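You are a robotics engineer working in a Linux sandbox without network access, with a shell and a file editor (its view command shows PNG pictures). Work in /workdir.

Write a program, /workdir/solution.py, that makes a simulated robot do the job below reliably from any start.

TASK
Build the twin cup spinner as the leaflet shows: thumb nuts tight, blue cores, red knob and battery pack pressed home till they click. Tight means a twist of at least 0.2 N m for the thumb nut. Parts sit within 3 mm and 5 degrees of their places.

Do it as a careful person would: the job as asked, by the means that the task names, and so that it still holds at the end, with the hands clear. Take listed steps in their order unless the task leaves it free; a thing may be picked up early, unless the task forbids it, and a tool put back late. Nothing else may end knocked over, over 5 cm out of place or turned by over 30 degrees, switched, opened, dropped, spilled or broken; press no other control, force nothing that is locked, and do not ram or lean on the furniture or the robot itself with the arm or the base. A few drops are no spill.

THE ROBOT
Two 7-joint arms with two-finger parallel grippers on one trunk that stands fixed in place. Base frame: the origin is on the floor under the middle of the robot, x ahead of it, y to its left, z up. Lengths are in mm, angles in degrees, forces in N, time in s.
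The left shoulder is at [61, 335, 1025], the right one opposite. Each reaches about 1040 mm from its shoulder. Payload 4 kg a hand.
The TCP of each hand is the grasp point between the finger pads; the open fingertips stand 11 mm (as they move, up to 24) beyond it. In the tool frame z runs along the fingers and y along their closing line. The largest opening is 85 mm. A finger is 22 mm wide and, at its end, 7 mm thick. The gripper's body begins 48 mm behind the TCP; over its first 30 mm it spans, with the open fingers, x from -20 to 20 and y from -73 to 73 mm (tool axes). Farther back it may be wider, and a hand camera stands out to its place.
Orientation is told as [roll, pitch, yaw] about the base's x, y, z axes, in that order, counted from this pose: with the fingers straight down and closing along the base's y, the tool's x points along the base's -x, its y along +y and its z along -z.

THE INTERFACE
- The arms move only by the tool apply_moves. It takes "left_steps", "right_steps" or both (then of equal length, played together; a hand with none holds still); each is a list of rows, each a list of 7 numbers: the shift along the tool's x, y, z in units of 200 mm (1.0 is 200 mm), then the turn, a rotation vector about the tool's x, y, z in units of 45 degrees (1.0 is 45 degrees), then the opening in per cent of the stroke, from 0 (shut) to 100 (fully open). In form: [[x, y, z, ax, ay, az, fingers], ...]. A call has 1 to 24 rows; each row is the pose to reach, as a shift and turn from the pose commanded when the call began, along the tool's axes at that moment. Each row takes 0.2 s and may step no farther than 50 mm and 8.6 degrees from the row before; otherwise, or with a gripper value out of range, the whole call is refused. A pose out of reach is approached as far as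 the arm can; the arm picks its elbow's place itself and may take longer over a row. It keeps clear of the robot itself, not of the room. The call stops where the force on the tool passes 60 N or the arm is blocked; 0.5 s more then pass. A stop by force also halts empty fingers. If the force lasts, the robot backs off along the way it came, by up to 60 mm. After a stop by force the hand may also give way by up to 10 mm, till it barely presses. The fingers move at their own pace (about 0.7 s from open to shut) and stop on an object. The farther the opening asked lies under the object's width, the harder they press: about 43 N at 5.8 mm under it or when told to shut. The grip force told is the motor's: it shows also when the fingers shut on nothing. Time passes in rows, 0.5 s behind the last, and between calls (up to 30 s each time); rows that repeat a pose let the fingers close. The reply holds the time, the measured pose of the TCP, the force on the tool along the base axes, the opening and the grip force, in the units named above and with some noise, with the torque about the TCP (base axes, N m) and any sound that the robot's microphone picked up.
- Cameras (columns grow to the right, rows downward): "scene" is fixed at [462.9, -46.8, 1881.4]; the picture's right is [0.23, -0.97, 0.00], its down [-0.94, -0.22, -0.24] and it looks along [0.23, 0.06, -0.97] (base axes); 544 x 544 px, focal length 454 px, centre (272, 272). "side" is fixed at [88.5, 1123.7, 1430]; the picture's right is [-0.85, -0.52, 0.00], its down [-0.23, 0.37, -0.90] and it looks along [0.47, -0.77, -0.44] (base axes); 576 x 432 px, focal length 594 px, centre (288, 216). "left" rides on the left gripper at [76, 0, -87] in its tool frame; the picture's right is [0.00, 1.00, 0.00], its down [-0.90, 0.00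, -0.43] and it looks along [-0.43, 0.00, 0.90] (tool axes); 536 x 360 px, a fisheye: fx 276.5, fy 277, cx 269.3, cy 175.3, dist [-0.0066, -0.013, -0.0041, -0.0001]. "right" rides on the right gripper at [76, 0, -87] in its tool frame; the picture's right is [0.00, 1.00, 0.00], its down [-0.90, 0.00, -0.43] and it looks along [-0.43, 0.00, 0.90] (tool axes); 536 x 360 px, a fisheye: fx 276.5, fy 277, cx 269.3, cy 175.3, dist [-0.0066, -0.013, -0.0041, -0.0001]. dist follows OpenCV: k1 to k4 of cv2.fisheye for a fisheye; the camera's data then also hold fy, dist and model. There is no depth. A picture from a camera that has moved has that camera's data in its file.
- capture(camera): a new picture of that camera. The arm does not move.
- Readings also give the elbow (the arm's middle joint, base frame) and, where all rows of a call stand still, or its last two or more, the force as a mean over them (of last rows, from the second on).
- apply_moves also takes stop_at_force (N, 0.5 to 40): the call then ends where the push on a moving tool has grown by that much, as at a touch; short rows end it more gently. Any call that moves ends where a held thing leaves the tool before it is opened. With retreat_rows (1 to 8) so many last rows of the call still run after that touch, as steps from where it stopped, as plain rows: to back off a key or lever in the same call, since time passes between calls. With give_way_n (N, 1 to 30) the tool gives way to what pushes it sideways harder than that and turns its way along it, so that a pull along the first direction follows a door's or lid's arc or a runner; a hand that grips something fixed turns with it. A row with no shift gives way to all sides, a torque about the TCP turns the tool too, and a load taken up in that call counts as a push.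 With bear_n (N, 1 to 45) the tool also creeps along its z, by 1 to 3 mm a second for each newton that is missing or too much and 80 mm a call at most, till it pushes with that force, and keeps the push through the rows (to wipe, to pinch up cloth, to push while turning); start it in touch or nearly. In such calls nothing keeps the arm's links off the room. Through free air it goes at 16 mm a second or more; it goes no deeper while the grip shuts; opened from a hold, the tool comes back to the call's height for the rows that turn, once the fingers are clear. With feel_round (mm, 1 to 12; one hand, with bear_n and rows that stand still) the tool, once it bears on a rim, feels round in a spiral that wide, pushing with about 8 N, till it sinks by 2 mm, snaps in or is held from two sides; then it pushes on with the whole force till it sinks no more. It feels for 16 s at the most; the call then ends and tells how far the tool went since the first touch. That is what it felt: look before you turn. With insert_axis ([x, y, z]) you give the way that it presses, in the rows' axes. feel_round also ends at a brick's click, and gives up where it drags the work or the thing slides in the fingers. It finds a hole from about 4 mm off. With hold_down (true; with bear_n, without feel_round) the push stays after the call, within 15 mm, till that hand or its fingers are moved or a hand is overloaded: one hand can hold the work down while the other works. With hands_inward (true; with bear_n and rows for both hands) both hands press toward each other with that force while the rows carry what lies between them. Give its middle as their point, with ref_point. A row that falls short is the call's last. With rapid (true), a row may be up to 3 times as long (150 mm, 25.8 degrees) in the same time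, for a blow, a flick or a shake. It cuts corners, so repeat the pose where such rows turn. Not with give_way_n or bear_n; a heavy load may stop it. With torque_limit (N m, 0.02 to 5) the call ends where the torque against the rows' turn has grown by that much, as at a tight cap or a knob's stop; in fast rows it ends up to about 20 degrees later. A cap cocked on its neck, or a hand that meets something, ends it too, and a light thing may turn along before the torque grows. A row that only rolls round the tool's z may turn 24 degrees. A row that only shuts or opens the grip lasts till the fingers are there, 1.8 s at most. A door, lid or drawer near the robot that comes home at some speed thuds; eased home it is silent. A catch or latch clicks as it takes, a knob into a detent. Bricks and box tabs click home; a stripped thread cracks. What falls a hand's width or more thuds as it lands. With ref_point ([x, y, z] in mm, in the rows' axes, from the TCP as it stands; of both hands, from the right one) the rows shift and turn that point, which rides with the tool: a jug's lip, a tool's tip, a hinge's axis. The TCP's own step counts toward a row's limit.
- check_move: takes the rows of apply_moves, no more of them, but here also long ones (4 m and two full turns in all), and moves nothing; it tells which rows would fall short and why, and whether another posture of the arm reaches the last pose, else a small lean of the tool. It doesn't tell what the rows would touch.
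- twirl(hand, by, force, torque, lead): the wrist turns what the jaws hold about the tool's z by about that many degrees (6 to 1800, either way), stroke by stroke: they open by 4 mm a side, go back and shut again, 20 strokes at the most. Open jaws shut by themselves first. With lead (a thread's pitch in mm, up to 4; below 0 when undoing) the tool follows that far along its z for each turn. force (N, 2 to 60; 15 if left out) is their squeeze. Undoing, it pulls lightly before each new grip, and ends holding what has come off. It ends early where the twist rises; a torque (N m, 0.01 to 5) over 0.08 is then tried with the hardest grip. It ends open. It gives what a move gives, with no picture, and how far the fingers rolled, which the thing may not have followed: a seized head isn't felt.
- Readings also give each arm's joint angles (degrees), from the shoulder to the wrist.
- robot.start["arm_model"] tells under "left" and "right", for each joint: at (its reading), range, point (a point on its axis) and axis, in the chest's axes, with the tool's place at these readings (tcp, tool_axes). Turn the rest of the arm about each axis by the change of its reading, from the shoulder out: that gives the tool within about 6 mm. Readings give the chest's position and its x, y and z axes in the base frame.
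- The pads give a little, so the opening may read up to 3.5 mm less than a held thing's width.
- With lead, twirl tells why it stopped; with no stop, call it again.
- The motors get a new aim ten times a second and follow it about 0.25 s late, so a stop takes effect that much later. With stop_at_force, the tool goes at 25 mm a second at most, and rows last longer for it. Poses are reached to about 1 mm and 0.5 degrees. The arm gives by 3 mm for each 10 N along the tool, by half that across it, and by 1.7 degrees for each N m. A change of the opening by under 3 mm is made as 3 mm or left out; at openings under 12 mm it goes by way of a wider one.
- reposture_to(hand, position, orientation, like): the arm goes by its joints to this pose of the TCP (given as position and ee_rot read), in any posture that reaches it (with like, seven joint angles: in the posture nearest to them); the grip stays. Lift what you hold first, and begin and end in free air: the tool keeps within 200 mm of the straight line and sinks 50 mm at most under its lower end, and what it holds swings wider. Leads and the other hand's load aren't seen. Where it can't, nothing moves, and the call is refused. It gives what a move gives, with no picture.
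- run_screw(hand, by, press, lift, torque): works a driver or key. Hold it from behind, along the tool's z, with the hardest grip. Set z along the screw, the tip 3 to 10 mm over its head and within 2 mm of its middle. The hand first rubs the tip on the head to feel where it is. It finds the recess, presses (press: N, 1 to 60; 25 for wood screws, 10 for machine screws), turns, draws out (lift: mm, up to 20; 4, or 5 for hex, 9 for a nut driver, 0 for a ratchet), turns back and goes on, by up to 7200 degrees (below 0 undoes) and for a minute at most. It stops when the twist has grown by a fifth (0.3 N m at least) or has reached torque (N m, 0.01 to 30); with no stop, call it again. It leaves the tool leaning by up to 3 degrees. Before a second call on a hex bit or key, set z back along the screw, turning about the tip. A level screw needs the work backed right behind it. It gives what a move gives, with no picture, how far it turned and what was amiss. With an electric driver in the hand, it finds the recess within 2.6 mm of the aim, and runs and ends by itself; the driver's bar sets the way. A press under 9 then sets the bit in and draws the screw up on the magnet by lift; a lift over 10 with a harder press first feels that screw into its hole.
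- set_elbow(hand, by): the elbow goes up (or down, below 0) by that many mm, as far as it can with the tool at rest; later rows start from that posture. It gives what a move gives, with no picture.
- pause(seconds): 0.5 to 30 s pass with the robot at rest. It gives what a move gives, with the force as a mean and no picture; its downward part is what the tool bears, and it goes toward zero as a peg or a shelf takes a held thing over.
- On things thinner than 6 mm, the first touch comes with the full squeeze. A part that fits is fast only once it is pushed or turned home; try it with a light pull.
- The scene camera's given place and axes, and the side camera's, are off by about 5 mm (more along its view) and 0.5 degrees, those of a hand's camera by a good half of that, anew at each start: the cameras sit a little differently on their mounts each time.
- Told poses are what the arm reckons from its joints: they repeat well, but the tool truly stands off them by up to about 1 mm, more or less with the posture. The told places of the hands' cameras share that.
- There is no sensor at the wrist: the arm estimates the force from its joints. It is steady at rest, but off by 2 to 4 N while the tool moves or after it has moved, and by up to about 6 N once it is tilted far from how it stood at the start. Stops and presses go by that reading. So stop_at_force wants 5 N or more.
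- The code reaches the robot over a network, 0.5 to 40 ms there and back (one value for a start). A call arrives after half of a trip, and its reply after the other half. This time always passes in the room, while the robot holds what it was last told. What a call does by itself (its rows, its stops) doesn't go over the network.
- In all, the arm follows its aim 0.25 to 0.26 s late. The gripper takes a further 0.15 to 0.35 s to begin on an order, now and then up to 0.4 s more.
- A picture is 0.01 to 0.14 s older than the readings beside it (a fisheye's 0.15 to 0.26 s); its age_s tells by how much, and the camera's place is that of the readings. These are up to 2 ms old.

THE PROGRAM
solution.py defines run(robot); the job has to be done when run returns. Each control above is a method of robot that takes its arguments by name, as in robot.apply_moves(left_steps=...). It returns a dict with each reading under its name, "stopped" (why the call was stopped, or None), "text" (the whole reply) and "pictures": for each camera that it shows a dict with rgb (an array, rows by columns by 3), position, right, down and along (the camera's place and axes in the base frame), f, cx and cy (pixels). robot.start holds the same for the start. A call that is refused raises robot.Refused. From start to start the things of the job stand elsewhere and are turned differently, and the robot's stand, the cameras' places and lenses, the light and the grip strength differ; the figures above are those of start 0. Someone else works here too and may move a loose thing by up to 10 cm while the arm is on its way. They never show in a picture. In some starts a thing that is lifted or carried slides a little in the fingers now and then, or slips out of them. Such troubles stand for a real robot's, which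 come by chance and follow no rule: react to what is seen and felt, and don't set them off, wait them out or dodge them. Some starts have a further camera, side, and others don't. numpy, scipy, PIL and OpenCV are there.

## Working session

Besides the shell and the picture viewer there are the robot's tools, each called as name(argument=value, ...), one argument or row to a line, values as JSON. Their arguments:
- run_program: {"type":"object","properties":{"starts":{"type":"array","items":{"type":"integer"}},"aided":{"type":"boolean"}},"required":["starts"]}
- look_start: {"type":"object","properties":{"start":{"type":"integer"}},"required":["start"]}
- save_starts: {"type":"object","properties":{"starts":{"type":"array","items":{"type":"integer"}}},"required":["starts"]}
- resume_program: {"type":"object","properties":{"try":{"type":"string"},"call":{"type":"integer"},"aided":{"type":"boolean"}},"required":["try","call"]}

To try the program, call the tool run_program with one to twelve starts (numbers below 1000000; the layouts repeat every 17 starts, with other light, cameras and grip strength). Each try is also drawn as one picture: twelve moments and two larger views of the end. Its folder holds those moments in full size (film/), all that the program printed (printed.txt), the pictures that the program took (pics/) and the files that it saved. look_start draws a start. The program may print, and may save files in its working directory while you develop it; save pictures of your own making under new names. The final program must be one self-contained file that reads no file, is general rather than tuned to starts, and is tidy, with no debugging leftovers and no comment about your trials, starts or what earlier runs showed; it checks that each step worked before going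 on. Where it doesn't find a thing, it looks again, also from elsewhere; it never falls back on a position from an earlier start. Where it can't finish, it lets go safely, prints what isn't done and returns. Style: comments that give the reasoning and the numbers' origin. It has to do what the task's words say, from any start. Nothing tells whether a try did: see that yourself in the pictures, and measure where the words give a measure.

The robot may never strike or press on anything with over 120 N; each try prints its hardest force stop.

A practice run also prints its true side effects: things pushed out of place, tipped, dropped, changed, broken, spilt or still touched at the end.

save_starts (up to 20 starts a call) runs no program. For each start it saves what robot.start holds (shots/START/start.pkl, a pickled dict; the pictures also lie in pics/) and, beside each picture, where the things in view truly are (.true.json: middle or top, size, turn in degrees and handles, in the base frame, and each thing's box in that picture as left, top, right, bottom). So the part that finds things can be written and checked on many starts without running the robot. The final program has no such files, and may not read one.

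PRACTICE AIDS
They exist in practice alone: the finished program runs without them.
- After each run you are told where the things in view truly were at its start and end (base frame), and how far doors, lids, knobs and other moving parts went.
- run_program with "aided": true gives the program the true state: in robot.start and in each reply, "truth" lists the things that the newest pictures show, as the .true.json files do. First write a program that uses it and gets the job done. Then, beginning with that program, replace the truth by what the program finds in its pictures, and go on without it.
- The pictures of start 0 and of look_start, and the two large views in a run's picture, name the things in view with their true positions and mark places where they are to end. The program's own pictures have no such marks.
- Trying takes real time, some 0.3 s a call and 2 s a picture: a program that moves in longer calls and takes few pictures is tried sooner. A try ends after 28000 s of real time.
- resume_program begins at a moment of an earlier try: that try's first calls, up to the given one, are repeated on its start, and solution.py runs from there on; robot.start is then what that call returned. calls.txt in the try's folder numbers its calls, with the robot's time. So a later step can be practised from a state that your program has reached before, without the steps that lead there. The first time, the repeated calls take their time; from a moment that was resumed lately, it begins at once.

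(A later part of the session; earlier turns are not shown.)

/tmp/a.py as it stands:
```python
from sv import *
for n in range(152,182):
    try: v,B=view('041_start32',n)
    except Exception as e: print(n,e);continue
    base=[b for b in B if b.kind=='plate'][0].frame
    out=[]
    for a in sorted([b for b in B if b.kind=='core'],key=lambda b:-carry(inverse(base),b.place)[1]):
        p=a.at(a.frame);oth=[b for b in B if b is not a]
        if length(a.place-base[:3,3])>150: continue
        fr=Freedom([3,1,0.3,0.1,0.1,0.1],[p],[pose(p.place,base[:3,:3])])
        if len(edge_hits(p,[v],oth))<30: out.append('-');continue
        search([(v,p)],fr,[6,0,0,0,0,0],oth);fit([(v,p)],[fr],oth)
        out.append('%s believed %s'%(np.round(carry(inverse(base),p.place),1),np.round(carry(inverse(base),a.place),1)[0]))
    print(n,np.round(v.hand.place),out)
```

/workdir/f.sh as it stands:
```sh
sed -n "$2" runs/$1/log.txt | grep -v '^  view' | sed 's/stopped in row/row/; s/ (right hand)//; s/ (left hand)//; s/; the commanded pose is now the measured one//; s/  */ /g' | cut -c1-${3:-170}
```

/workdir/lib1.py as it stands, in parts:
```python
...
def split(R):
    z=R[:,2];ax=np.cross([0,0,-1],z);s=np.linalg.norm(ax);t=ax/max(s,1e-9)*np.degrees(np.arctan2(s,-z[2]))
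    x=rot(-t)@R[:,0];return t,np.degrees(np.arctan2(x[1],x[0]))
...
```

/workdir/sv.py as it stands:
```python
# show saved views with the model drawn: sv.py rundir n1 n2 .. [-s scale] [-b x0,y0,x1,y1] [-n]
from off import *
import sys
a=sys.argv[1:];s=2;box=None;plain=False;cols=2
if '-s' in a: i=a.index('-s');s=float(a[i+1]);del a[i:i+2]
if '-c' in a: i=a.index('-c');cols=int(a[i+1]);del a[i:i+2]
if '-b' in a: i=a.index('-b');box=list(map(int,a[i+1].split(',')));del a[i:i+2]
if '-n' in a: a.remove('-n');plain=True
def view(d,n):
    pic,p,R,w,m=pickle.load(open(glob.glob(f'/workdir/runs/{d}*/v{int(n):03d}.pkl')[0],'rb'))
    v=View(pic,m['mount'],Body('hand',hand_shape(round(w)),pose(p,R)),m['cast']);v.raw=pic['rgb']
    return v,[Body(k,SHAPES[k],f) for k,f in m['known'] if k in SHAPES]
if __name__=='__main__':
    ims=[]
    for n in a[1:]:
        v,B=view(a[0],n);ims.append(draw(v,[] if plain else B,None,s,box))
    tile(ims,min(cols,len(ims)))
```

```bash
cd /workdir && export OMP_NUM_THREADS=1 && PYTHONPATH=.:$PYTHONPATH python3 /tmp/a.py
```

```text
152 [642. 249. 823.] []
153 [644. 199. 822.] ['[-96.   45.4  51.8] believed -96.1']
154 [648. -16. 863.] ['-']
155 [643. 197. 822.] ['[-94.9  44.2  53. ] believed -94.8']
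156 [643. 195. 885.] ['[-93.5  44.4  51.8] believed -93.6']
157 [717. 462. 877.] ['-']
158 [716. 461. 840.] ['-']
159 [552. 259. 821.] ['[-93.5  44.5  51.5] believed -93.5']
160 [551. 247. 822.] ['[-93.1  44.9  51.4] believed -93.5']
161 [552. 197. 822.] ['[-94.4  45.3  51.8] believed -93.5', '[-94.7 -45.8  52.2] believed -94.7']
162 [559. -18. 863.] ['-', '-']
163 [553. 196. 822.] ['[-94.9  44.6  51.6] believed -93.5', '[-94.4 -46.1  52.9] believed -94.3']
164 [552. 192. 884.] ['[-93.9  45.1  51.4] believed -93.5', '[-93.6 -45.4  51.7] believed -93.4']
165 [ 553. -370.  889.] ['-', '-']
166 [ 555. -370.  815.] ['-', '-']
167 [745. -79. 899.] ['-', '-']
168 [711. -73. 884.] ['-', '-']
169 [711. -68. 803.] ['-', '-']
170 [721. 419. 951.] ['[-96.4  45.9  51.5] believed -93.5', '-']
171 [718. 240. 950.] ['[-97.3  45.9  51.5] believed -93.5', '[-98.8 -46.1  51.5] believed -93.3']
172 [720.  60. 950.] ['-', '-']
173 [570.  60. 950.] ['[-95.3  45.6  51.4] believed -93.5', '[-92.4 -46.6  51.5] believed -93.3']
174 [570. 240. 950.] ['[-96.5  45.9  51.5] believed -93.5', '[-93.3 -46.   51.5] believed -93.3']
175 [570. 420. 950.] ['[-96.4  46.3  51.5] believed -93.5', '[-93.1 -45.8  51.5] believed -93.3']
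176 [ 721. -432.  950.] ['-', '-']
177 [ 720. -255.  951.] ['-', '-']
178 [720. -80. 951.] ['[-95.   46.7  51.5] believed -93.5', '-']
179 [570. -81. 950.] ['[-94.2  45.5  51.5] believed -93.5', '[-91.6 -45.7  51.4] believed -93.3']
180 [ 570. -255.  950.] ['-', '-']
181 [ 570. -430.  950.] ['-', '-']
```

```bash
cd /workdir && sh f.sh 041_start32 '1163,1248p' 190 | grep -v 'plan battery NONE' | cut -c1-190
```

```text
--- seat 16 battery
plan battery right cost 1.7 w 47.6 open 62/56 at [-6. 0. 21.] | lean 17 roll -1 far 512 | lean 17 roll -1 far 513 0.1s
plan battery right cost 3.5 w 39.6 open 54/48 at [-4.7 1.71 20. ] | lean 3 roll -91 far 498 | lean 20 roll 90 far 702 0.0s
plan battery left cost 12.2 w 47.6 open 62/56 at [-1.53 0. 19.71] | lean 40 roll 0 far 624 | lean 50 roll 180 far 624 0.4s
plan battery right cost 1.2 w 47.6 open 62/56 at [ 0. 0. 15.] | lean 0 roll -0 far 680 | lean 0 roll 91 far 558 0.1s
 #682 t1297 13 l 439.9 400.3 1175.7 | -0.3 0.1 179.8 F 0.3 -0.5 0.3 w 85.1 
 #683 t1300 9 r 553.3 -370.3 889.1 | -0.1 3.4 89.0 F -1.4 0.2 1.2 w 84.8 
review battery [ 534.59 -372.41 762.12] y-90.7 t90.1 moved [ 0.2 -0.27 0.56] [ 0.11 -0.01 0.91] 0.82/100 0.5s
 #685 t1302 7 r 554.9 -370.5 815.0 | 0.1 2.8 89.0 F -1.4 0.0 1.5 w 54.1 
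review battery [ 533.93 -372.79 762.43] y-87.4 t91.0 moved [ 0.41 0.28 -0.66] [-0.19 -0.94 -0.68] 0.74/118 0.1s
 #687 t1304 6 r stop=10 554.5 -371.4 779.2 | 0.9 2.9 89.0 F -2.0 1.4 1.1 w 54.1 
 #688 t1306 1 r 554.4 -371.5 779.4 | 0.9 2.9 89.0 F -1.6 1.2 1.3 w 40.0 
 #689 t1307 4 r 554.4 -371.4 794.6 | 0.9 2.9 89.0 F -0.8 1.1 -0.5 w 40.0 
 #690 t1309 5 r 554.5 -371.7 906.6 | 0.9 3.0 89.0 F -1.8 0.8 -0.5 w 40.0 
 #691 t1313 19 r 705.9 -139.0 905.0 | -9.9 12.0 -128.6 F -1.6 1.8 -0.3 w 40.0 
 #692 t1315 7 r 745.0 -78.8 899.1 | 0.1 19.7 -90.0 F -2.8 0.8 0.0 w 40.0 
load battery moved (tool axes) [ 0.39 -0.03 0.16] [ 0.02 0.25 -0.03] 0.82/65 0.1s
 #694 t1317 8 r 745.9 -79.3 796.8 | 0.1 19.8 -90.1 F -1.7 0.3 0.2 w 40.0 
 #695 t1320 11 r stop=6 746.2 -78.3 771.9 | 0.3 19.7 -90.1 F -2.3 0.6 4.3 w 40.0 
 #696 t1321 1 r 745.5 -78.8 770.0 | -0.2 20.0 -90.2 F -2.5 2.0 1.2 w 48.0 
 #697 t1322 4 r 745.8 -90.1 803.1 | -0.2 20.0 -90.2 F -2.1 0.7 0.7 w 48.0 
plan battery right cost 2.5 w 47.6 open 62/56 at [-5.91 0. 19.96] | lean 10 roll -0 far 683 | lean 10 roll -0 far 683 0.1s
plan battery left cost 12.0 w 47.6 open 62/56 at [-1.53 0. 19.71] | lean 40 roll -0 far 624 | lean 50 roll 180 far 624 0.3s
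plan battery right cost 1.2 w 47.6 open 62/56 at [ 0. 0. 15.] | lean 0 roll -0 far 680 | lean 0 roll 91 far 558 0.1s
plan battery right cost 13.9 w 47.6 open 62/56 at [-1.41 0. 19.59] | lean 45 roll -0 far 525 | lean 45 roll -90 far 699 0.4s
plan battery left cost 4.0 w 31.8 open 46/37 at [ 0. 2.05 15.36] | lean 20 roll -0 far 700 | lean 20 roll 1 far 535 0.3s
plan battery right cost 13.1 w 47.6 open 62/56 at [-1.53 0. 19.71] | lean 40 roll -0 far 542 | lean 50 roll -90 far 688 0.3s
plan battery right cost 1.4 w 47.6 open 62/56 at [-1.04 0. 15.09] | lean 10 roll 90 far 703 | lean 10 roll 91 far 531 0.1s
plan battery right cost 14.3 w 47.6 open 62/56 at [-1.41 0. 19.59] | lean 45 roll -0 far 525 | lean 45 roll -90 far 709 0.3s
plan battery right cost 4.4 w 31.8 open 46/37 at [ 0. 1.04 17.14] | lean 15 roll -0 far 674 | lean 15 roll 1 far 486 0.1s
 #698 t1328 4 r 745.6 -89.7 890.0 | -0.2 19.9 -90.2 F -1.1 0.9 0.0 w 48.0 
 #699 t1330 8 r 542.3 -297.6 1081.6 | -5.5 3.4 -150.1 F -0.8 1.9 0.6 w 48.0 
 #700 t1332 6 r 440.5 -398.9 1175.4 | -0.2 -0.2 179.9 F -1.5 1.5 -0.2 w 48.0 
 #701 t1335 15 l 710.7 -72.6 883.6 | 0.2 39.9 -180.0 F 1.8 0.1 0.0 w 85.1 
review battery [766.28 -72.28 759.45] y99.6 t91.2 moved [ 3.55 -0.78 -0.01] [-0.87 -1.12 6.24] 0.87/140 0.2s
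 #703 t1338 7 l 710.8 -67.6 802.6 | 8.0 40.9 -175.9 F 3.4 -0.2 3.3 w 61.1 
review battery [766.32 -72.09 759.11] y93.9 t90.5 moved [-0.32 0.23 -0.03] [0.27 0.62 0.1 ] 0.75/100 0.0s
 #705 t1340 7 l stop=10 734.1 -68.8 773.8 | 7.9 40.0 -176.1 F 6.0 -0.9 3.0 w 61.1 
 #706 t1342 1 l 734.1 -68.4 773.0 | 8.3 40.2 -175.7 F 5.6 -0.5 2.8 w 49.9 
TROUBLE in fit_part the fingers closed on 50 mm, which is not the battery
--- SETBACK the fingers closed on 50 mm, which is not the battery @ build fit_part fetch take
 #708 t1345 1 l 734.5 -68.4 773.0 | 8.1 39.8 -176.1 F 2.1 0.3 0.4 w 58.9 
 #709 t1347 8 l stop=15 708.2 -67.6 797.6 | 8.2 40.1 -175.5 F 2.0 -1.2 -0.2 w 58.9 
 #710 t1348 4 l 707.5 -65.0 893.0 | 8.5 40.2 -175.4 F 1.7 0.1 -1.6 w 58.9 
 #711 t1352 15 l 439.2 399.6 1174.0 | 0.1 0.3 -179.9 F 1.4 0.2 1.0 w 58.9 
 #712 t1354 reposture_to l 440.0 399.9 1175.0 | 0.0 -0.2 -179.9 F 1.2 -0.4 0.1 w 58.9 
 #713 t1355 reposture_to r 439.9 -399.8 1175.4 | -0.2 -0.2 180.0 F -1.7 2.1 0.3 w 48.0 
--- stock
```

```bash
cd /workdir && sh f.sh 041_start31 '335,366p' 200; echo ...;  sed -n '371,418p' runs/041_start31/log.txt | grep -E '^measure bar'; sed -n '419,452p' runs/041_start31/log.txt | cut -c1-180
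```

```text
load bar moved (tool axes) [-0.43 0.01 -0.09] [-0. -0.25 0.04] 0.80/86 0.1s
sight bar left 41.27 [0.48 0.17 0. ] [-0.09 0.02 -0.03]
 #191 t294 2 r 580.2 117.1 874.5 | 0.1 0.1 -179.4 F 0.9 -0.7 0.2 w 14.1 
work [603.29 82.24 756.15] y-89.5 t0.2 moved [ 0.11 -0.13 0.08] [-0.05 -0.03 -0.11] 0.75/1245 0.2s
load bar moved (tool axes) [-0.01 0.01 0.05] [-0.01 -0.04 0.02] 0.79/86 0.1s
sight bar left 31.95 [0.2 0.27 0. ] [-0.09 0.04 0.06]
 #193 t295 2 r 580.0 117.4 868.9 | 0.1 0.2 -179.4 F 1.3 -0.1 1.9 w 14.1 
 #194 t297 14 r stop=8 579.8 117.6 850.8 | 0.1 0.6 -179.6 F -0.5 0.5 1.7 w 14.1 row 10: FORCE; 
work [603.33 82.22 756.29] y-89.5 t0.1 moved [0.01 0.04 0.14] [ 0.04 0.03 -0.01] 0.75/1110 0.2s
load bar moved (tool axes) [0.6 0.07 0.24] [-0.02 0.2 0.06] 0.74/79 0.1s
measure bar left 8.03 [-0.25 0.16 0. ] [ 0.19 -0.01 -0.18] 0.72/82
sight bar left 8.03 [-0.25 0.16 0. ] [ 0.19 -0.01 -0.18]
 #196 t315 1 r bear_n=9 feel_round=3 578.2 115.6 842.6 | -0.8 1.4 179.9 F 2.2 4.7 10.1 w 14.1 
 >> ['the right tool went since the first touch: [-1.8, -1.8, -0.5]']
work [603.38 81.79 755.95] y-89.5 t0.2 moved [ 0.43 0.04 -0.35] [-0.04 -0.02 0.02] 0.74/1071 0.2s
load bar moved (tool axes) [-0.23 -0.26 -0.03] [ 0.08 -0.23 -0.33] 0.77/80 0.1s
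measure bar left 0.54 [ 0.93 0.04 -0. ] [-0.05 0.02 -0.28] 0.77/85
sight bar left 0.54 [ 0.93 0.04 -0. ] [-0.05 0.02 -0.28]
 #198 t317 4 r stop=8 578.2 115.5 842.6 | -1.0 1.5 179.9 F 1.9 4.5 17.1 w 14.1 
work [603.39 81.92 756.08] y-89.6 t0.2 moved [-0.13 0.02 0.13] [-0. 0.02 -0.05] 0.74/1067 0.2s
load bar moved (tool axes) [0.08 0.04 0.11] [-0.03 -0.01 -0. ] 0.76/85 0.1s
measure bar left 0.32 [1.06 0.04 0. ] [-0.02 0.02 -0.23] 0.76/88
sight bar left 0.32 [1.06 0.04 0. ] [-0.02 0.02 -0.23]
 #200 t319 1 r 578.2 115.6 842.6 | -1.0 1.4 -180.0 F -0.1 0.6 1.4 w 22.1 
 #201 t321 4 r 575.3 109.9 863.3 | -0.3 0.7 179.5 F 0.1 1.1 -0.9 w 22.1 
TROUBLE in fit_part an arm fell short of a pose
--- SETBACK an arm fell short of a pose @ build fit_part let_go move drive
 #203 t323 1 r 575.0 110.4 863.1 | 0.1 1.1 179.5 F 0.1 0.5 -0.4 w 30.7 
...
measure bar left 0.38 [0.06 0.03 0.  ] [ 0.13  0.05 -0.13] 0.59/107
--- seat 6 bar
plan bar left cost 3.8 w 13.9 open 28/22 at [ 0.   -0.    1.85] | lean 0 roll 0 far 599 | lean 0 roll 0 far 599 3.4s
  #233 t369 7 r  439.3 -399.4 1175.1 | 0.2 -0.1 179.8 F 1.1 0.4 0.2 w 84.8 
  #234 t371 11 l  602.5 116.8 877.5 | -0.1 -0.4 179.9 F -0.7 2.2 1.0 w 84.8 
  view 71 left
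work [602.59  81.45 756.25] y-89.6 t0.3 moved [ 0.87 -1.4   0.16] [ 0.07 -0.16 -0.08] 0.74/1341 0.3s
measure bar left 0.32 [ 0.25 -0.02  0.  ] [ 0.03  0.02 -0.17] 0.45/107
  #236 t373 2 l  603.4 117.5 879.2 | 0.4 0.1 -179.5 F -0.9 0.8 0.7 w 28.0 
  view 72 left
work [603.38  81.55 756.65] y-89.5 t0.2 moved [-0.09  0.79  0.41] [-0.    0.08  0.07] 0.75/1348 0.4s
measure bar left 0.32 [0.02 0.13 0.  ] [ 0.03  0.13 -0.16] 0.53/137
  #238 t376 6 l stop=10 603.0 116.7 842.7 | 0.3 0.0 -179.5 F 0.0 1.4 2.2 w 28.0 
  #239 t377 1 l  602.9 116.6 842.8 | 0.3 0.0 -179.5 F -0.5 1.2 2.2 w 13.6 
  #240 t378 4 l stop=8 602.8 116.5 842.5 | 0.3 0.1 -179.5 F -1.5 1.9 2.1 w 13.6 stopped in row 4 (left hand): FORCE; 
  view 73 left
work [603.14  81.73 756.02] y-89.5 t0.2 moved [-0.18 -0.24 -0.63] [-0.07  0.03  0.03] 0.77/972 0.4s
load bar moved (tool axes) [ -0.4   -0.06 -11.47] [-0.01 -7.03 -0.04] 0.77/67 0.1s
measure bar left 12.11 [ 0.11  0.   -0.  ] [-0.03  0.01  0.05] 0.46/88
sight bar left 12.11 [ 0.11  0.   -0.  ] [-0.03  0.01  0.05]
  #242 t396 1 l bear_n=9 feel_round=3 602.3 116.3 839.7 | 0.1 1.3 -178.8 F -1.8 -0.2 9.0 w 14.1 
     >> ['the left tool went since the first touch: [-0.3, 0.1, -2.0]']
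  view 74 left
work [603.22  81.48 756.12] y-89.5 t0.2 moved [0.25 0.08 0.11] [ 0.06  0.03 -0.01] 0.76/940 0.2s
load bar moved (tool axes) [-0.36  0.31 -0.57] [ 0.03 -5.81  0.52] 0.78/68 0.1s
measure bar left 9.76 [ 0.27 -0.22  0.  ] [-0.04  0.02 -0.1 ] 0.55/80
sight bar left 9.76 [ 0.27 -0.22  0.  ] [-0.04  0.02 -0.1 ]
  #244 t398 8 l stop=8 602.2 116.3 840.0 | 0.1 1.3 -178.8 F -2.1 1.6 3.1 w 14.1 stopped in row 3 (left hand): FORCE; 
  view 75 left
work [603.19  81.52 756.14] y-89.5 t0.1 moved [-0.04 -0.03  0.01] [-0.02  0.05  0.03] 0.77/937 0.2s
load bar moved (tool axes) [ 0.31  0.06 -0.51] [ 0.02 -3.41 -0.21] 0.74/64 0.1s
measure bar left 10.53 [ 0.27 -0.29  0.  ] [-0.06  0.02 -0.13] 0.58/79
sight bar left 10.53 [ 0.27 -0.29  0.  ] [-0.06  0.02 -0.13]
  #246 t400 7 l stop=12 602.2 116.5 872.5 | 0.2 1.4 -178.7 F 0.8 1.7 0.6 w 14.1 
  #247 t401 2 l  602.7 116.2 869.1 | 0.1 1.4 -178.7 F 0.9 0.7 0.9 w 14.1 
```

```bash
cd /workdir && export OMP_NUM_THREADS=1 && python3 sv.py 041_start31 71 73 74 75 -s 1.5 -n; sed -n '452,640p' runs/041_start31/log.txt | grep -v -E '^  view|^work|^  #[0-9]+ t[0-9]+ [0-9]+ [lr]  .* w 8[45]' | grep -v -E '^measure (pan|block|arbor)' | cut -c1-150 | tail -n 62
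```

```text
  #268 t442 8 l stop=8 601.8 117.0 839.8 | 0.7 6.7 -179.9 F -1.4 0.8 1.7 w 14.1 stopped in row 3 (left hand): FORCE; 
load bar moved (tool axes) [ 0.58 -0.05  0.35] [ 0.01  0.07 -0.06] 0.74/67 0.1s
measure bar left 9.04 [-0.39  0.09  0.  ] [ 0.   -0.02 -0.11] 0.72/70
sight bar left 9.04 [-0.39  0.09  0.  ] [ 0.   -0.02 -0.11]
  #270 t444 7 l stop=12 601.8 117.3 874.3 | 0.8 6.7 -179.9 F -0.4 0.8 -0.4 w 14.1 
TROUBLE in fit_part the bar is held up 9.0 mm short
--- SETBACK the bar is held up 9.0 mm short @ build fit_part insert
  #272 t447 1 l  601.9 117.3 893.6 | 0.8 6.7 -179.9 F -0.8 -0.9 -1.8 w 14.1 
  #273 t448 2 l  603.3 117.1 892.8 | 0.3 0.3 -179.5 F 0.5 1.2 -0.7 w 13.6 
  #274 t451 11 l stop=6 602.9 116.2 841.3 | 0.6 -0.1 -179.5 F -1.1 1.0 1.6 w 13.6 stopped in row 11 (left hand): FORCE; 
  #275 t452 1 l  602.9 116.4 841.6 | 0.3 -0.3 -179.4 F -0.5 1.0 1.2 w 22.4 
  #276 t453 4 l  602.8 116.5 876.8 | 0.3 -0.3 -179.5 F 0.2 0.3 0.3 w 22.4 
  #277 t454 1 l  602.9 116.2 891.4 | 0.3 -0.3 -179.5 F 0.7 1.1 -0.8 w 22.4 
  #278 t457 11 l  439.7 399.9 1175.1 | 0.0 -0.2 179.9 F 0.3 1.3 0.1 w 22.4 
  #279 t457 reposture_to l  439.7 400.0 1175.2 | 0.0 -0.3 179.9 F 0.1 1.0 0.3 w 22.4 
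  #280 t458 reposture_to r  440.3 -399.8 1174.7 | 0.2 -0.2 179.8 F 0.0 0.3 1.0 w 84.8 
--- stock
survey 0s base [603.72  81.96 756.3 ] y-89.6 t0.0 
   core [716.92 316.66 791.49] y-94.7 t0.0 
   core [726.73 436.17 791.34] y-94.5 t0.0 
   guard [ 768.28 -335.66  749.02] y88.0 t0.0 
   motor [ 631.79 -325.54  748.39] y-91.8 t0.0 
   gear [ 636.24 -186.24  795.96] y-91.8 t0.0 
   gear [ 638.86 -121.11  795.6 ] y-92.2 t0.0 
   bar [ 768.3  -277.73  758.54] y88.0 t0.0 
   battery [ 550.2  -289.11  764.53] y-168.6 t90.0 
   knob [ 535.06 -326.83  745.71] y-41.4 t24.7 
   nut [560.11 305.19 748.01] y168.2 t0.0 
   nut [572.19 466.13 747.96] y-174.3 t0.0 
   nut [721.14 529.78 748.02] y-23.8 t0.0 
   nut [586.21 410.54 748.15] y-98.3 t0.0 
   bar [603.4  116.63 827.48] y-89.2 t7.4
=== STATE stock305 call 305 t 482 real 1012
--- seat 6 bar
plan bar NONE 2.0s
plan bar left cost 2.3 w 13.9 open 28/22 at [ 0.   -0.    1.85] | lean 7 roll 1 far 637 | lean 0 roll 0 far 598 2.1s
TROUBLE in review the bar is not where it was seen
TROUBLE in fit_part the bar is not where it was seen
--- SETBACK the bar is not where it was seen @ build fit_part fetch take review doubt
  #311 t511 reposture_to l  440.1 399.9 1175.4 | 0.1 -0.2 -179.8 F 0.8 0.1 1.6 w 85.1 
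  #312 t512 reposture_to r  440.4 -399.7 1175.1 | 0.1 -0.2 180.0 F -0.1 -0.5 1.4 w 84.8 
--- stock
survey 0s base [603.74  81.69 756.3 ] y-89.5 t0.0 
   core [716.46 316.54 791.18] y-94.6 t0.0 
   core [726.21 436.29 790.96] y-94.5 t0.0 
   guard [ 768.51 -335.66  749.54] y88.0 t0.0 
   motor [ 631.85 -326.23  748.47] y-92.1 t0.0 
   gear [ 636.51 -186.43  795.9 ] y-92.3 t0.0 
   gear [ 638.73 -121.22  795.72] y-91.7 t0.0 
   bar [ 768.6  -277.86  758.83] y88.0 t0.0 
   battery [ 550.55 -289.02  764.49] y177.2 t90.0 
   knob [ 535.06 -327.31  745.56] y-41.2 t24.3 
   nut [560.15 305.27 747.99] y168.2 t0.0 
   nut [572.17 465.99 748.09] y-174.3 t0.0 
   nut [720.83 530.29 748.11] y-23.8 t0.0 
   nut [585.95 410.52 748.19] y-98.3 t0.0 
   bar [603.29 116.22 827.69] y-89.1 t7.4
=== STATE stock337 call 337 t 536 real 1114
--- seat 6 bar
plan bar NONE 1.9s
plan bar left cost 2.3 w 13.9 open 28/22 at [ 0.   -0.    1.85] | lean 7 roll 1 far 637 | lean 0 roll 0 far 598 1.5s
review bar [603.57 117.27 828.63] y-89.6 t7.2 moved [-1.03  0.18  0.99] [ 0.2   1.98 -0.25] 0.85/160 0.4s
```

View /workdir/v/a.png

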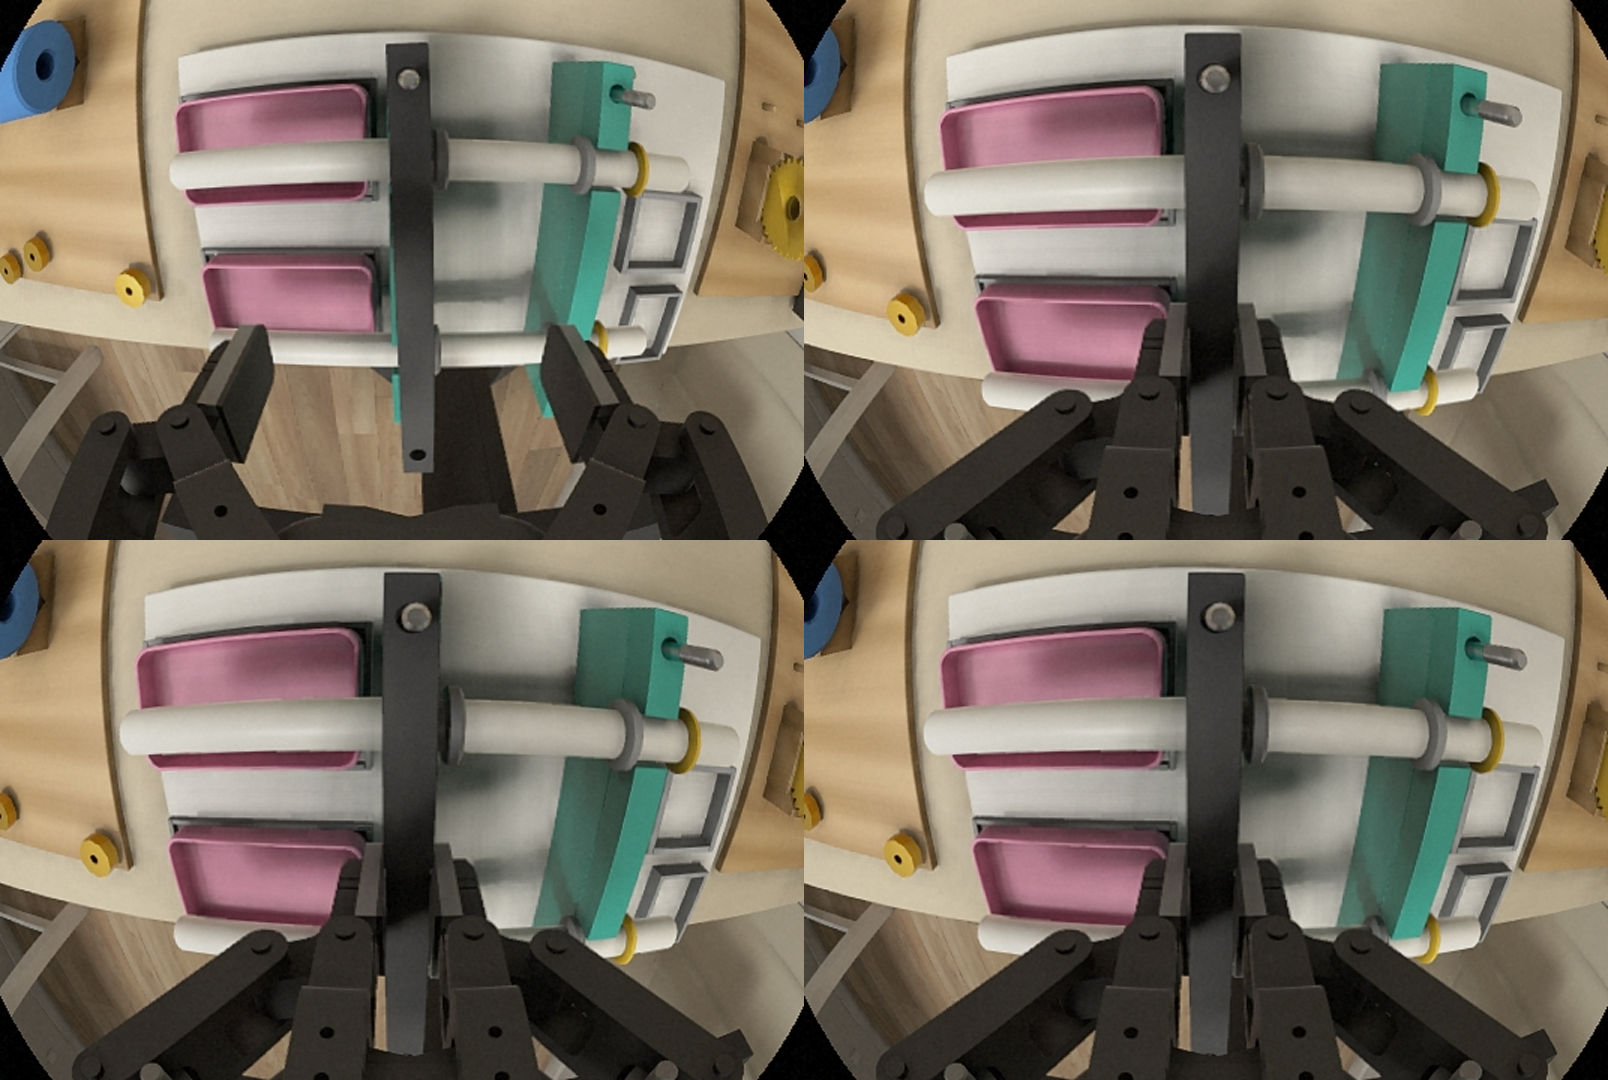

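```bash
cd /workdir && sed -n '192,204p' runs/041_start31/calls.txt | cut -c1-150; cat > solution.py <<'E'
import numpy as np
def run(robot):
    def show(tag,r):
        print(tag,r['right_position'],r['right_ee_rot'],'F',r['right_wrist_force'],'T',r['right_wrist_torque'],r['right_gripper_width'],r.get('stopped'),[l for l in r.get('text','').split('\n') if l.split(':')[0] not in r][:3])
    show('start',robot.start)
    still=[0,0,0,0,0,0,0]
    show('give4',robot.apply_moves(right_steps=[still]*8,give_way_n=4))
    show('give2',robot.apply_moves(right_steps=[still]*8,give_way_n=2))
    show('open',robot.apply_moves(right_steps=[[0,0,0,0,0,0,26]]))
    show('back',robot.apply_moves(right_steps=[[0,0,-z/200,0,0,0,26] for z in (9,18,27,35)]))
    show('still',robot.apply_moves(right_steps=[[0,0,0,0,0,0,26]]*3))
E
```

```text
192 293.6 s capture
193 294.9 s apply_moves
194 297.4 s apply_moves
195 297.4 s capture
196 315.3 s apply_moves
197 315.3 s capture
198 317.0 s apply_moves
199 317.0 s capture
200 319.3 s apply_moves
201 320.7 s apply_moves
202 322.3 s pause
203 323.4 s apply_moves
204 325.3 s apply_moves
```

resume_program(
  try="041_start31",
  call=198,
)

```text
start 31: the program ran to its end; ended at 325 s after 5 calls; force stops 0; side effects: none; picture: runs/042_start31/film.png
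truly, at the start (base frame, mm): spinner base middle [727.0, 81.0, 790.0], turned -89.0 degrees; pink drip pan middle [649.0, 477.0, 757.0], turned -95.0 degrees; bearing block middle [773.0, -131.0, 778.0], turned -92.0 degrees; clamp bar middle [770.0, -231.0, 762.0], turned -92.0 degrees; white arbor middle [798.0, 400.0, 771.0], turned -119.0 degrees; yellow gear middle [638.0, -133.0, 796.0], turned 92.0 degrees; pink drip pan middle [638.0, 348.0, 757.0], turned -95.0 degrees; bearing block middle [771.0, -181.0, 778.0], turned -92.0 degrees; clamp bar middle [768.0, -278.0, 762.0], turned -92.0 degrees; white arbor middle [853.0, 396.0, 771.0], turned -116.0 degrees; yellow gear middle [636.0, -198.0, 796.0], turned 92.0 degrees; spinner motor middle [632.0, -310.0, 791.0], turned -92.0 degrees; gear guard middle [768.0, -336.0, 801.0], turned -92.0 degrees; blue cup core middle [728.0, 466.0, 792.0], turned 115.0 degrees; blue cup core middle [719.0, 346.0, 792.0], turned 111.0 degrees; thumb nut middle [585.0, 410.0, 755.0], turned -110.0 degrees
truly, at the end (base frame, mm): spinner base middle [603.0, 82.0, 790.0], turned -90.0 degrees; pink drip pan middle [558.0, 185.0, 765.0], turned -90.0 degrees; bearing block middle [604.0, 117.0, 786.0], turned -90.0 degrees; clamp bar middle [604.0, 115.0, 833.0], turned -88.0 degrees; white arbor middle [559.0, 104.0, 808.0], turned 1.0 degrees; yellow gear middle [638.0, -133.0, 796.0], turned 97.0 degrees; pink drip pan middle [648.0, 186.0, 765.0], turned -89.0 degrees; bearing block middle [604.0, 37.0, 786.0], turned -90.0 degrees; clamp bar middle [768.0, -278.0, 762.0], turned -92.0 degrees; white arbor middle [648.0, 105.0, 808.0], turned 1.0 degrees; yellow gear middle [636.0, -198.0, 796.0], turned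 97.0 degrees; spinner motor middle [632.0, -310.0, 791.0], turned -92.0 degrees; gear guard middle [768.0, -336.0, 801.0], turned -92.0 degrees; blue cup core middle [728.0, 466.0, 792.0], turned 175.0 degrees; blue cup core middle [719.0, 346.0, 792.0], turned -5.0 degrees; thumb nut middle [585.0, 410.0, 755.0], turned -110.0 degrees
start [578.2, 115.6, 842.7] [-1.0, 1.5, 179.9] F [1.9, 4.5, 17.1] T [-0.26, 0.23, 0.29] 14.1 None []
give4 [578.2, 115.6, 842.7] [-1.0, 1.5, 180.0] F [1.8, 4.3, 17.2] T [-0.26, 0.23, 0.3] 14.1 None []
give2 [578.2, 115.6, 842.7] [-1.0, 1.5, 180.0] F [1.8, 4.4, 17.2] T [-0.28, 0.2, 0.29] 14.1 None []
open [578.1, 115.7, 842.6] [-1.0, 1.5, -180.0] F [-0.2, 0.6, 1.4] T [-0.27, 0.16, 0.07] 22.1 None []
back [575.3, 110.2, 862.4] [0.1, 0.9, 179.7] F [-0.7, -0.2, 1.2] T [0.0, 0.13, -0.13] 22.1 None []
still [575.2, 110.4, 862.2] [0.1, 0.9, 179.7] F [-0.7, -0.3, 1.4] T [0.01, 0.14, -0.14] 22.1 None []
```

```bash
cd /workdir && cat > solution.py <<'E'
import numpy as np
def run(robot):
    def show(tag,r):
        print(tag,r['right_position'],r['right_ee_rot'],'F',r['right_wrist_force'],'T',r['right_wrist_torque'],r['right_gripper_width'],r.get('stopped'),[l for l in r.get('text','').split('\n') if l.split(':')[0] not in r][:3])
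    show('start',robot.start)
    still=[0,0,0,0,0,0,0]
    show('open',robot.apply_moves(right_steps=[[0,0,0,0,0,0,26]]))
    show('still',robot.apply_moves(right_steps=[[0,0,0,0,0,0,26]]*3))
    show('back2',robot.apply_moves(right_steps=[[0,0,-2/200,0,0,0,26]]*2))
    show('back2',robot.apply_moves(right_steps=[[0,0,-2/200,0,0,0,26]]*2))
    show('back4',robot.apply_moves(right_steps=[[0,0,-4/200,0,0,0,26]]*2))
    show('back4',robot.apply_moves(right_steps=[[0,0,-4/200,0,0,0,26]]*2))
    show('back8',robot.apply_moves(right_steps=[[0,0,-8/200,0,0,0,26]]*2))
E
```

```text
(no output)
```

resume_program(
  try="041_start31",
  call=198,
)

```text
start 31: the program ran to its end; ended at 325 s after 7 calls; force stops 0; side effects: tt bar0 is still touched; picture: runs/043_start31/film.png
truly, at the start (base frame, mm): spinner base middle [727.0, 81.0, 790.0], turned -89.0 degrees; pink drip pan middle [649.0, 477.0, 757.0], turned -95.0 degrees; bearing block middle [773.0, -131.0, 778.0], turned -92.0 degrees; clamp bar middle [770.0, -231.0, 762.0], turned -92.0 degrees; white arbor middle [798.0, 400.0, 771.0], turned -119.0 degrees; yellow gear middle [638.0, -133.0, 796.0], turned 92.0 degrees; pink drip pan middle [638.0, 348.0, 757.0], turned -95.0 degrees; bearing block middle [771.0, -181.0, 778.0], turned -92.0 degrees; clamp bar middle [768.0, -278.0, 762.0], turned -92.0 degrees; white arbor middle [853.0, 396.0, 771.0], turned -116.0 degrees; yellow gear middle [636.0, -198.0, 796.0], turned 92.0 degrees; spinner motor middle [632.0, -310.0, 791.0], turned -92.0 degrees; gear guard middle [768.0, -336.0, 801.0], turned -92.0 degrees; blue cup core middle [728.0, 466.0, 792.0], turned 115.0 degrees; blue cup core middle [719.0, 346.0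, 792.0], turned 111.0 degrees; thumb nut middle [585.0, 410.0, 755.0], turned -110.0 degrees
truly, at the end (base frame, mm): spinner base middle [603.0, 82.0, 790.0], turned -90.0 degrees; pink drip pan middle [558.0, 185.0, 765.0], turned -90.0 degrees; bearing block middle [602.0, 117.0, 786.0], turned -90.0 degrees; clamp bar middle [603.0, 116.0, 828.0], turned -90.0 degrees; white arbor middle [557.0, 104.0, 808.0], turned -180.0 degrees; yellow gear middle [638.0, -133.0, 796.0], turned 97.0 degrees; pink drip pan middle [648.0, 186.0, 765.0], turned -89.0 degrees; bearing block middle [603.0, 37.0, 786.0], turned -89.0 degrees; clamp bar middle [768.0, -278.0, 762.0], turned -92.0 degrees; white arbor middle [647.0, 105.0, 808.0], turned 1.0 degrees; yellow gear middle [636.0, -198.0, 796.0], turned 97.0 degrees; spinner motor middle [632.0, -310.0, 791.0], turned -92.0 degrees; gear guard middle [768.0, -336.0, 801.0], turned -92.0 degrees; blue cup core middle [728.0, 466.0, 792.0], turned 175.0 degrees; blue cup core middle [719.0, 346.0, 792.0], turned -5.0 degrees; thumb nut middle [585.0, 410.0, 755.0], turned -110.0 degrees
start [578.2, 115.6, 842.7] [-1.0, 1.5, 179.9] F [1.9, 4.5, 17.1] T [-0.26, 0.23, 0.29] 14.1 None []
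open [578.2, 115.7, 842.7] [-1.0, 1.4, -180.0] F [-0.1, 0.6, 1.4] T [-0.27, 0.17, 0.07] 22.1 None []
still [578.2, 115.7, 842.8] [-1.0, 1.4, -180.0] F [-0.1, 0.6, 1.3] T [-0.27, 0.17, 0.07] 22.1 None []
back2 [576.2, 111.8, 831.2] [-0.2, 0.9, 179.7] F [2.4, 2.6, 2.9] T [-0.07, 0.27, -0.04] 22.1 None []
back2 [575.7, 111.7, 831.2] [-0.2, 0.7, 179.8] F [2.0, 3.4, 0.2] T [0.01, 0.23, -0.04] 22.1 None []
back4 [575.4, 111.9, 833.4] [-0.2, 0.7, 179.8] F [2.2, 4.0, -1.6] T [-0.05, 0.17, -0.02] 22.4 None []
back4 [574.4, 111.9, 838.1] [-0.2, 0.6, 179.8] F [0.9, 3.3, -1.8] T [-0.17, 0.24, -0.13] 22.4 None []
back8 [574.8, 111.6, 847.5] [-0.2, 0.6, 179.8] F [-0.2, 3.0, -0.8] T [-0.04, 0.12, -0.09] 22.4 None []
```

```bash
cd /workdir && cat > solution.py <<'E'
import numpy as np
def run(robot):
    def show(tag,r):
        print(tag,r['right_position'],r['right_ee_rot'],'F',r['right_wrist_force'],'T',r['right_wrist_torque'],r['right_gripper_width'],r.get('stopped'),[l for l in r.get('text','').split('\n') if l.split(':')[0] not in r][:3])
    show('start',robot.start)
    show('open',robot.apply_moves(right_steps=[[0,0,0,0,0,0,26]]))
    show('pause',robot.pause(seconds=0.5))
    try: show('elbow',robot.set_elbow(hand='right',by=0))
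    except robot.Refused as e:
        print(e)
        try: show('elbow',robot.set_elbow(hand='right',by=5))
        except robot.Refused as e: print(e)
    show('back2',robot.apply_moves(right_steps=[[0,0,-2/200,0,0,0,26]]*2))
    show('back8',robot.apply_moves(right_steps=[[0,0,-8/200,0,0,0,26]]*2))
E
```

```text
(no output)
```

resume_program(
  try="041_start31",
  call=198,
)

```text
start 31: the program ran to its end; ended at 323 s after 5 calls; force stops 0; side effects: tt block0 is still touched; tt bar0 is still touched; picture: runs/044_start31/film.png
truly, at the start (base frame, mm): spinner base middle [727.0, 81.0, 790.0], turned -89.0 degrees; pink drip pan middle [649.0, 477.0, 757.0], turned -95.0 degrees; bearing block middle [773.0, -131.0, 778.0], turned -92.0 degrees; clamp bar middle [770.0, -231.0, 762.0], turned -92.0 degrees; white arbor middle [798.0, 400.0, 771.0], turned -119.0 degrees; yellow gear middle [638.0, -133.0, 796.0], turned 92.0 degrees; pink drip pan middle [638.0, 348.0, 757.0], turned -95.0 degrees; bearing block middle [771.0, -181.0, 778.0], turned -92.0 degrees; clamp bar middle [768.0, -278.0, 762.0], turned -92.0 degrees; white arbor middle [853.0, 396.0, 771.0], turned -116.0 degrees; yellow gear middle [636.0, -198.0, 796.0], turned 92.0 degrees; spinner motor middle [632.0, -310.0, 791.0], turned -92.0 degrees; gear guard middle [768.0, -336.0, 801.0], turned -92.0 degrees; blue cup core middle [728.0, 466.0, 792.0], turned 115.0 degrees; blue cup core middle [719.0, 346.0, 792.0], turned 111.0 degrees; thumb nut middle [585.0, 410.0, 755.0], turned -110.0 degrees
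truly, at the end (base frame, mm): spinner base middle [603.0, 82.0, 790.0], turned -90.0 degrees; pink drip pan middle [558.0, 185.0, 765.0], turned -90.0 degrees; bearing block middle [602.0, 116.0, 786.0], turned -90.0 degrees; clamp bar middle [602.0, 116.0, 821.0], turned -90.0 degrees; white arbor middle [557.0, 104.0, 808.0], turned 0.0 degrees; yellow gear middle [638.0, -133.0, 796.0], turned 97.0 degrees; pink drip pan middle [648.0, 186.0, 765.0], turned -89.0 degrees; bearing block middle [603.0, 37.0, 786.0], turned -89.0 degrees; clamp bar middle [768.0, -278.0, 762.0], turned -92.0 degrees; white arbor middle [648.0, 105.0, 808.0], turned 0.0 degrees; yellow gear middle [636.0, -198.0, 796.0], turned 97.0 degrees; spinner motor middle [632.0, -310.0, 791.0], turned -92.0 degrees; gear guard middle [768.0, -336.0, 801.0], turned -92.0 degrees; blue cup core middle [728.0, 466.0, 792.0], turned 175.0 degrees; blue cup core middle [719.0, 346.0, 792.0], turned -5.0 degrees; thumb nut middle [585.0, 410.0, 755.0], turned -110.0 degrees
start [578.2, 115.6, 842.7] [-1.0, 1.5, 179.9] F [1.9, 4.5, 17.1] T [-0.26, 0.23, 0.29] 14.1 None []
open [578.2, 115.7, 842.7] [-1.0, 1.4, -180.0] F [-0.1, 0.6, 1.4] T [-0.27, 0.17, 0.07] 22.1 None []
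pause [578.2, 115.7, 842.8] [-1.0, 1.4, -180.0] F [-0.2, 0.6, 1.4] T [-0.27, 0.16, 0.06] 22.1 None []
elbow [578.2, 115.7, 842.7] [-1.0, 1.4, -180.0] F [-0.2, 0.6, 1.4] T [-0.28, 0.17, 0.06] 22.1 None []
back2 [576.0, 111.9, 830.7] [0.0, 0.8, 179.8] F [2.0, 2.8, 3.3] T [-0.02, 0.04, 0.15] 22.1 None []
back8 [574.7, 112.0, 835.9] [0.0, 0.6, 179.9] F [-0.5, 3.5, 0.8] T [-0.08, -0.01, 0.04] 22.4 None []
```

```bash
cd /workdir && grep -n "settle(\|def levelled\|def lowered\|def ways_to_lie" src/*.py; sed -n '/^def lowered/,/^def find_clutter/p' src/d_finding.py | head -210
```

```text
src/d_finding.py:197:def levelled(body):
src/d_finding.py:216:def lowered(body, known):
src/d_finding.py:222:def ways_to_lie(body, known):
src/d_finding.py:257:def settle(body, views, known):
src/d_finding.py:290:                body = settle(guess, best_views, known)
src/d_finding.py:293:                    for way in [body] + [settle(body.at(body.frame @ flip), best_views, known) for flip in look.flips]:
src/g_bench.py:149:        seen = settle(part, views + part.views[:2], others) if len(views) == 1 else part.at(part.frame)
def lowered(body, known):
    """The body moved up or down till it just touches the ground."""
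    skin = body.skin
    return body.at(shifted(body.frame, Z * (ground(skin, known) - skin[:, 2]).max()))


def ways_to_lie(body, known):
    """The poses near the body's in which it can be at rest: level, on its cradle, or leaning on a board's edge."""
    level = lowered(levelled(body), known)
    ways = [level]
    if LOOKS[body.kind].cradle:
        ways.append(level.at(shifted(level.frame, Z * LOOKS[body.kind].cradle)))
    for board in (b for b in known if b.kind in ("tray", "plate")):
        local = carry(inverse(board.frame), body.centre)[:2]
        beyond = np.abs(local) - board.high[:2]
        if -3 < beyond.max() < body.radius:
            outward = board.frame[:3, beyond.argmax()] * np.sign(local[beyond.argmax()])
            for angle in (8, 16, 28, 42):
                axes = turn(np.cross(Z, outward) * angle) @ level.frame[:3, :3]
                ways.append(lowered(body.at(pose(body.centre - axes @ body.middle, axes)), known))
    return ways


def slid(body, views, known):
    """A long part moved along itself to where most of its cross edges show; its long edges fit anywhere."""
    axis, shifts = body.frame[:3, (body.high - body.low).argmax()], spread(-70, 70, 0.7)
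    score = np.zeros(len(shifts))
    for view in views:
        outline = Outline(view, body, known, 1)
        if len(outline.points):
            slope = view.slope(outline.world(), outline.normals)
            cross = np.abs(unit(slope) @ axis) > 0.4
            pixels = view.project(outline.world()[cross, None] + shifts[:, None] * axis)
            step = 0.7 * outline.normals[cross, None]
            if cross.any():
                one, other = view.read(view.channels, pixels + step), view.read(view.channels, pixels - step)
                change = np.linalg.norm(one - other, axis=2) / (25 + (one + other)[..., 0] / 2)
                score += (change / (change + 0.15) * view.inside(pixels)).sum(0)
    return body.at(shifted(body.frame, axis * shifts[score.argmax()]))


def settle(body, views, known):
    """A loose part fitted in the best of the ways that it can lie, or freely if none of them will do."""
    slide = [5 + body.radius / 10, 0, 0, 0, 0, 0]
    options = []
    for way in ways_to_lie(body, known):
        lean = 0 if np.abs(way.frame[2, :3]).max() > 0.9999 else 4
        refine([way], views, known, [8, 8, 0.3, lean, lean, 5], [[6, 6, 0, 0, 0, min(200 / body.radius, 4)], slide])
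        if body.kind in ("arbor", "bar"):
            way = slid(way, views, known)
            refine([way], views, known, [2, 2, 0.3, lean, lean, 1])
        # A fit with more freedom always matches a little better, so it has to win by a margin.
        options.append((evidence(way, views, known, 0.48 if lean else 0.45), way))
    best = max(options, key=lambda pair: pair[0])
    if support(best[1], views, known) < 0.6:
        free = body.at(body.frame)
        refine([free], views, known, [5, 5, 4, 8, 8, 5], [slide], (4, 3, 2, 1.5))
        best = max(best, (evidence(free, views, known, 0.6), free), key=lambda pair: pair[0])
    return best[1]


def find(kind, views, known, near=(700, 0, TABLE_TOP), reach=700, anyhow=False):
    """The likeliest part of a kind that the known bodies don't account for; None if the views show none."""
    look, near = LOOKS[kind], np.array(near, float)
    rests = look.rests if anyhow or kind == "battery" else [UPRIGHT]
    loose = anyhow or kind in ("nut", "knob", "battery", "motor", "pan")
    perches = PLATE_THICKNESS + np.array([0, 20, 45, 70]) if anyhow else ()  # It may have fallen on the work.
    decoys = []
    for attempt in range(4):
        rays = Rays(kind, views, known + decoys, near, reach + length(np.ptp(SHAPES[kind].corners, axis=0)) / 2)
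        options, found, tried = guesses(rays, near, reach, rests, loose, perches), [], []
        for score, guess in options:
            if len(tried) < 3 and score > 0.4 * options[0][0] and not any(alike(guess, other) for other in tried):
                best_views = facing(views, guess, known)
                body = settle(guess, best_views, known)
                tried += [guess]
                if not any(alike(body, other) for _, other in found):
                    for way in [body] + [settle(body.at(body.frame @ flip), best_views, known) for flip in look.flips]:
                        # True parts show over 0.6 of their edges, and mere patches of their colour under 0.45.
                        if support(way, best_views, known) > 0.5:
                            colour = max(rays.score(way.frame[None, :3, :3], way.place[None])[0], 0)
                            likely = 1 if way.frame[2, 2] > -0.3 else 0.8  # Few parts lie upside down.
                            found.append((evidence(way, best_views, known) * colour * likely, way))
        if found or not tried:
            return max(found, key=lambda pair: pair[0])[1] if found else None
        # The first miss may be bad luck in the trials; after that, what was tried is set aside.
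        decoys += tried if attempt else []
    return None


def facing(views, body, others=(), most=3):
    """The few views that show a body best: near, not at the picture's rim, and not hidden."""
    points = body.skin[::len(body.shape.skin) // 30 + 1]
    solid = [other for other in others if other is not body and other.kind in LOOKS]

    def worth(view):
        toward = body.centre - view.place
        seen = view.inside(view.project(points))
        seen[seen] = ~view.covered(points[seen], solid + [view.hand])
        return seen.mean() / length(toward) * np.clip(unit(toward) @ view.frame[:3, 2] - 0.4, 0.0, 0.5)

    worths = np.array([worth(view) for view in views])
    return [views[n] for n in np.argsort(-worths)[:most] if worths[n] >= 0.3 * worths.max()]


def alike(body, other):
    """Whether two poses of a kind fill about the same space in the same way."""
    apart = turn_vector(inverse(body.frame) @ other.frame)
    if body.kind in ROUND:
        apart = angle_between(body.frame[:3, ROUND[body.kind]], other.frame[:3, ROUND[body.kind]])
    elif body.kind in TWOFOLD:
        apart = min(length(apart), length(turn_vector(inverse(body.frame) @ other.frame @ pose(yaw=180))))
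    return length(apart) < 12 and length(body.centre - other.centre) < 8


def find_table(views):
    """The table as a body, its origin on the front edge: there the top's colour gives way to the floor's."""
    xs = spread(400, 580, 2)
    grid = np.stack(np.meshgrid(xs, spread(-500, 500, 10), [TABLE_TOP]), -1)[:, :, 0]
    votes = np.zeros(len(xs))
    for view in views:
        pixels = view.project(grid)
        seen = view.inside(pixels) & ~view.covered(grid.reshape(-1, 3), [view.hand], 3).reshape(grid.shape[:2])
        light = view.read(view.channels, pixels)[..., 0] * view.read(np.float32(view.coloured("table")), pixels)
        votes[3:-3] += ((light[:, 6:] - light[:, :-6]) * (seen[:, 6:] & seen[:, :-6])).sum(0)
    return Body("table", blocks(([0, -900, -40], [700, 900, 0])), pose([xs[votes.argmax()], 0, TABLE_TOP]))


def find_boards(kind, count, views, table):
    """Plates or trays: in a plan of the table, the rectangles with most of their colour inside and least outside."""
    colour, top = ("white", PLATE_THICKNESS) if kind == "plate" else ("wood", TRAY_THICKNESS)
    cell, steps = 4.0, np.arange(-190, 191)
    grid = np.stack(np.meshgrid(700 + cell * steps, cell * steps, [TABLE_TOP + top]), -1)[:, :, 0]
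    within = (grid[..., 0] > table.place[0]) & (grid[..., 0] < WORK_DEPTH + 40) & (np.abs(grid[..., 1]) < 650)
    votes, looks = np.zeros((2, *within.shape), np.float32)
    for view in views:
        pixels = view.project(grid)
        seen = within & view.inside(pixels) & (unit(grid - view.place)[..., 2] < -0.6)
        seen[seen] = ~view.covered(grid[seen], [view.hand], 3)
        other = view.coloured("table", "wood" if kind == "plate" else "table")
        votes += seen * view.read(np.float32(view.coloured(colour)) - other, pixels)
        looks += seen
    plan, boards = votes / (looks + np.float32(0.5)), []
    size = np.rint(SHAPES[kind].corners.max(0)[:2] / cell).astype(int) * 2 + 1
    for _ in range(count):
        options = []
        for yaw in np.arange(-90, 90, 1.5):
            warp = cv2.getRotationMatrix2D((190, 190), yaw, 1)
            turned = cv2.warpAffine(plan, warp, plan.shape)
            inner, outer = (cv2.boxFilter(turned, -1, tuple(size + rim), normalize=False) for rim in (0, 8))
            _, score, _, spot = cv2.minMaxLoc(2 * inner - outer)
            options.append((score, yaw, *(cv2.invertAffineTransform(warp) @ [*spot, 1] - 190) * cell))
        _, yaw, x, y = max(options)
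        boards.append(Body(kind, SHAPES[kind], pose([700 + x, y, TABLE_TOP + top], yaw=yaw)))
        plan[(np.abs(carry(inverse(boards[-1].frame), grid)[..., :2]) < boards[-1].high[:2]).all(-1)] = -0.5
        refine(boards[-1:], views, [], [5, 5, 0, 0, 0, 2], [[5, 5, 0, 0, 0, 1.5]])
    return boards


def find_work(work, views, table):
    """Moves the plate and all on it to where the views show them.

    The plate's outline fits either way round; what stands on it tells which.
    """
    plate, options = find_boards("plate", 1, views, table)[0], []
    for frame in (plate.frame, plate.frame @ pose(yaw=180), work[0].frame):
        trial = [body.at(frame @ inverse(work[0].frame) @ body.frame) for body in work]
        near = facing(views, trial[0], most=6)
        refine(trial, near, [], [5, 5, 0, 0, 0, 3], [[4, 4, 0, 0, 0, 1.5]])
        options.append((joint_support(trial[1:], near, trial), trial))
    proof, best = max(options, key=lambda pair: pair[0])
    if proof < 0.4:
        raise Trouble("the base is not to be seen")
    for body, moved in zip(work, best):
        body.frame = moved.frame


def find_clutter(views, known):
```

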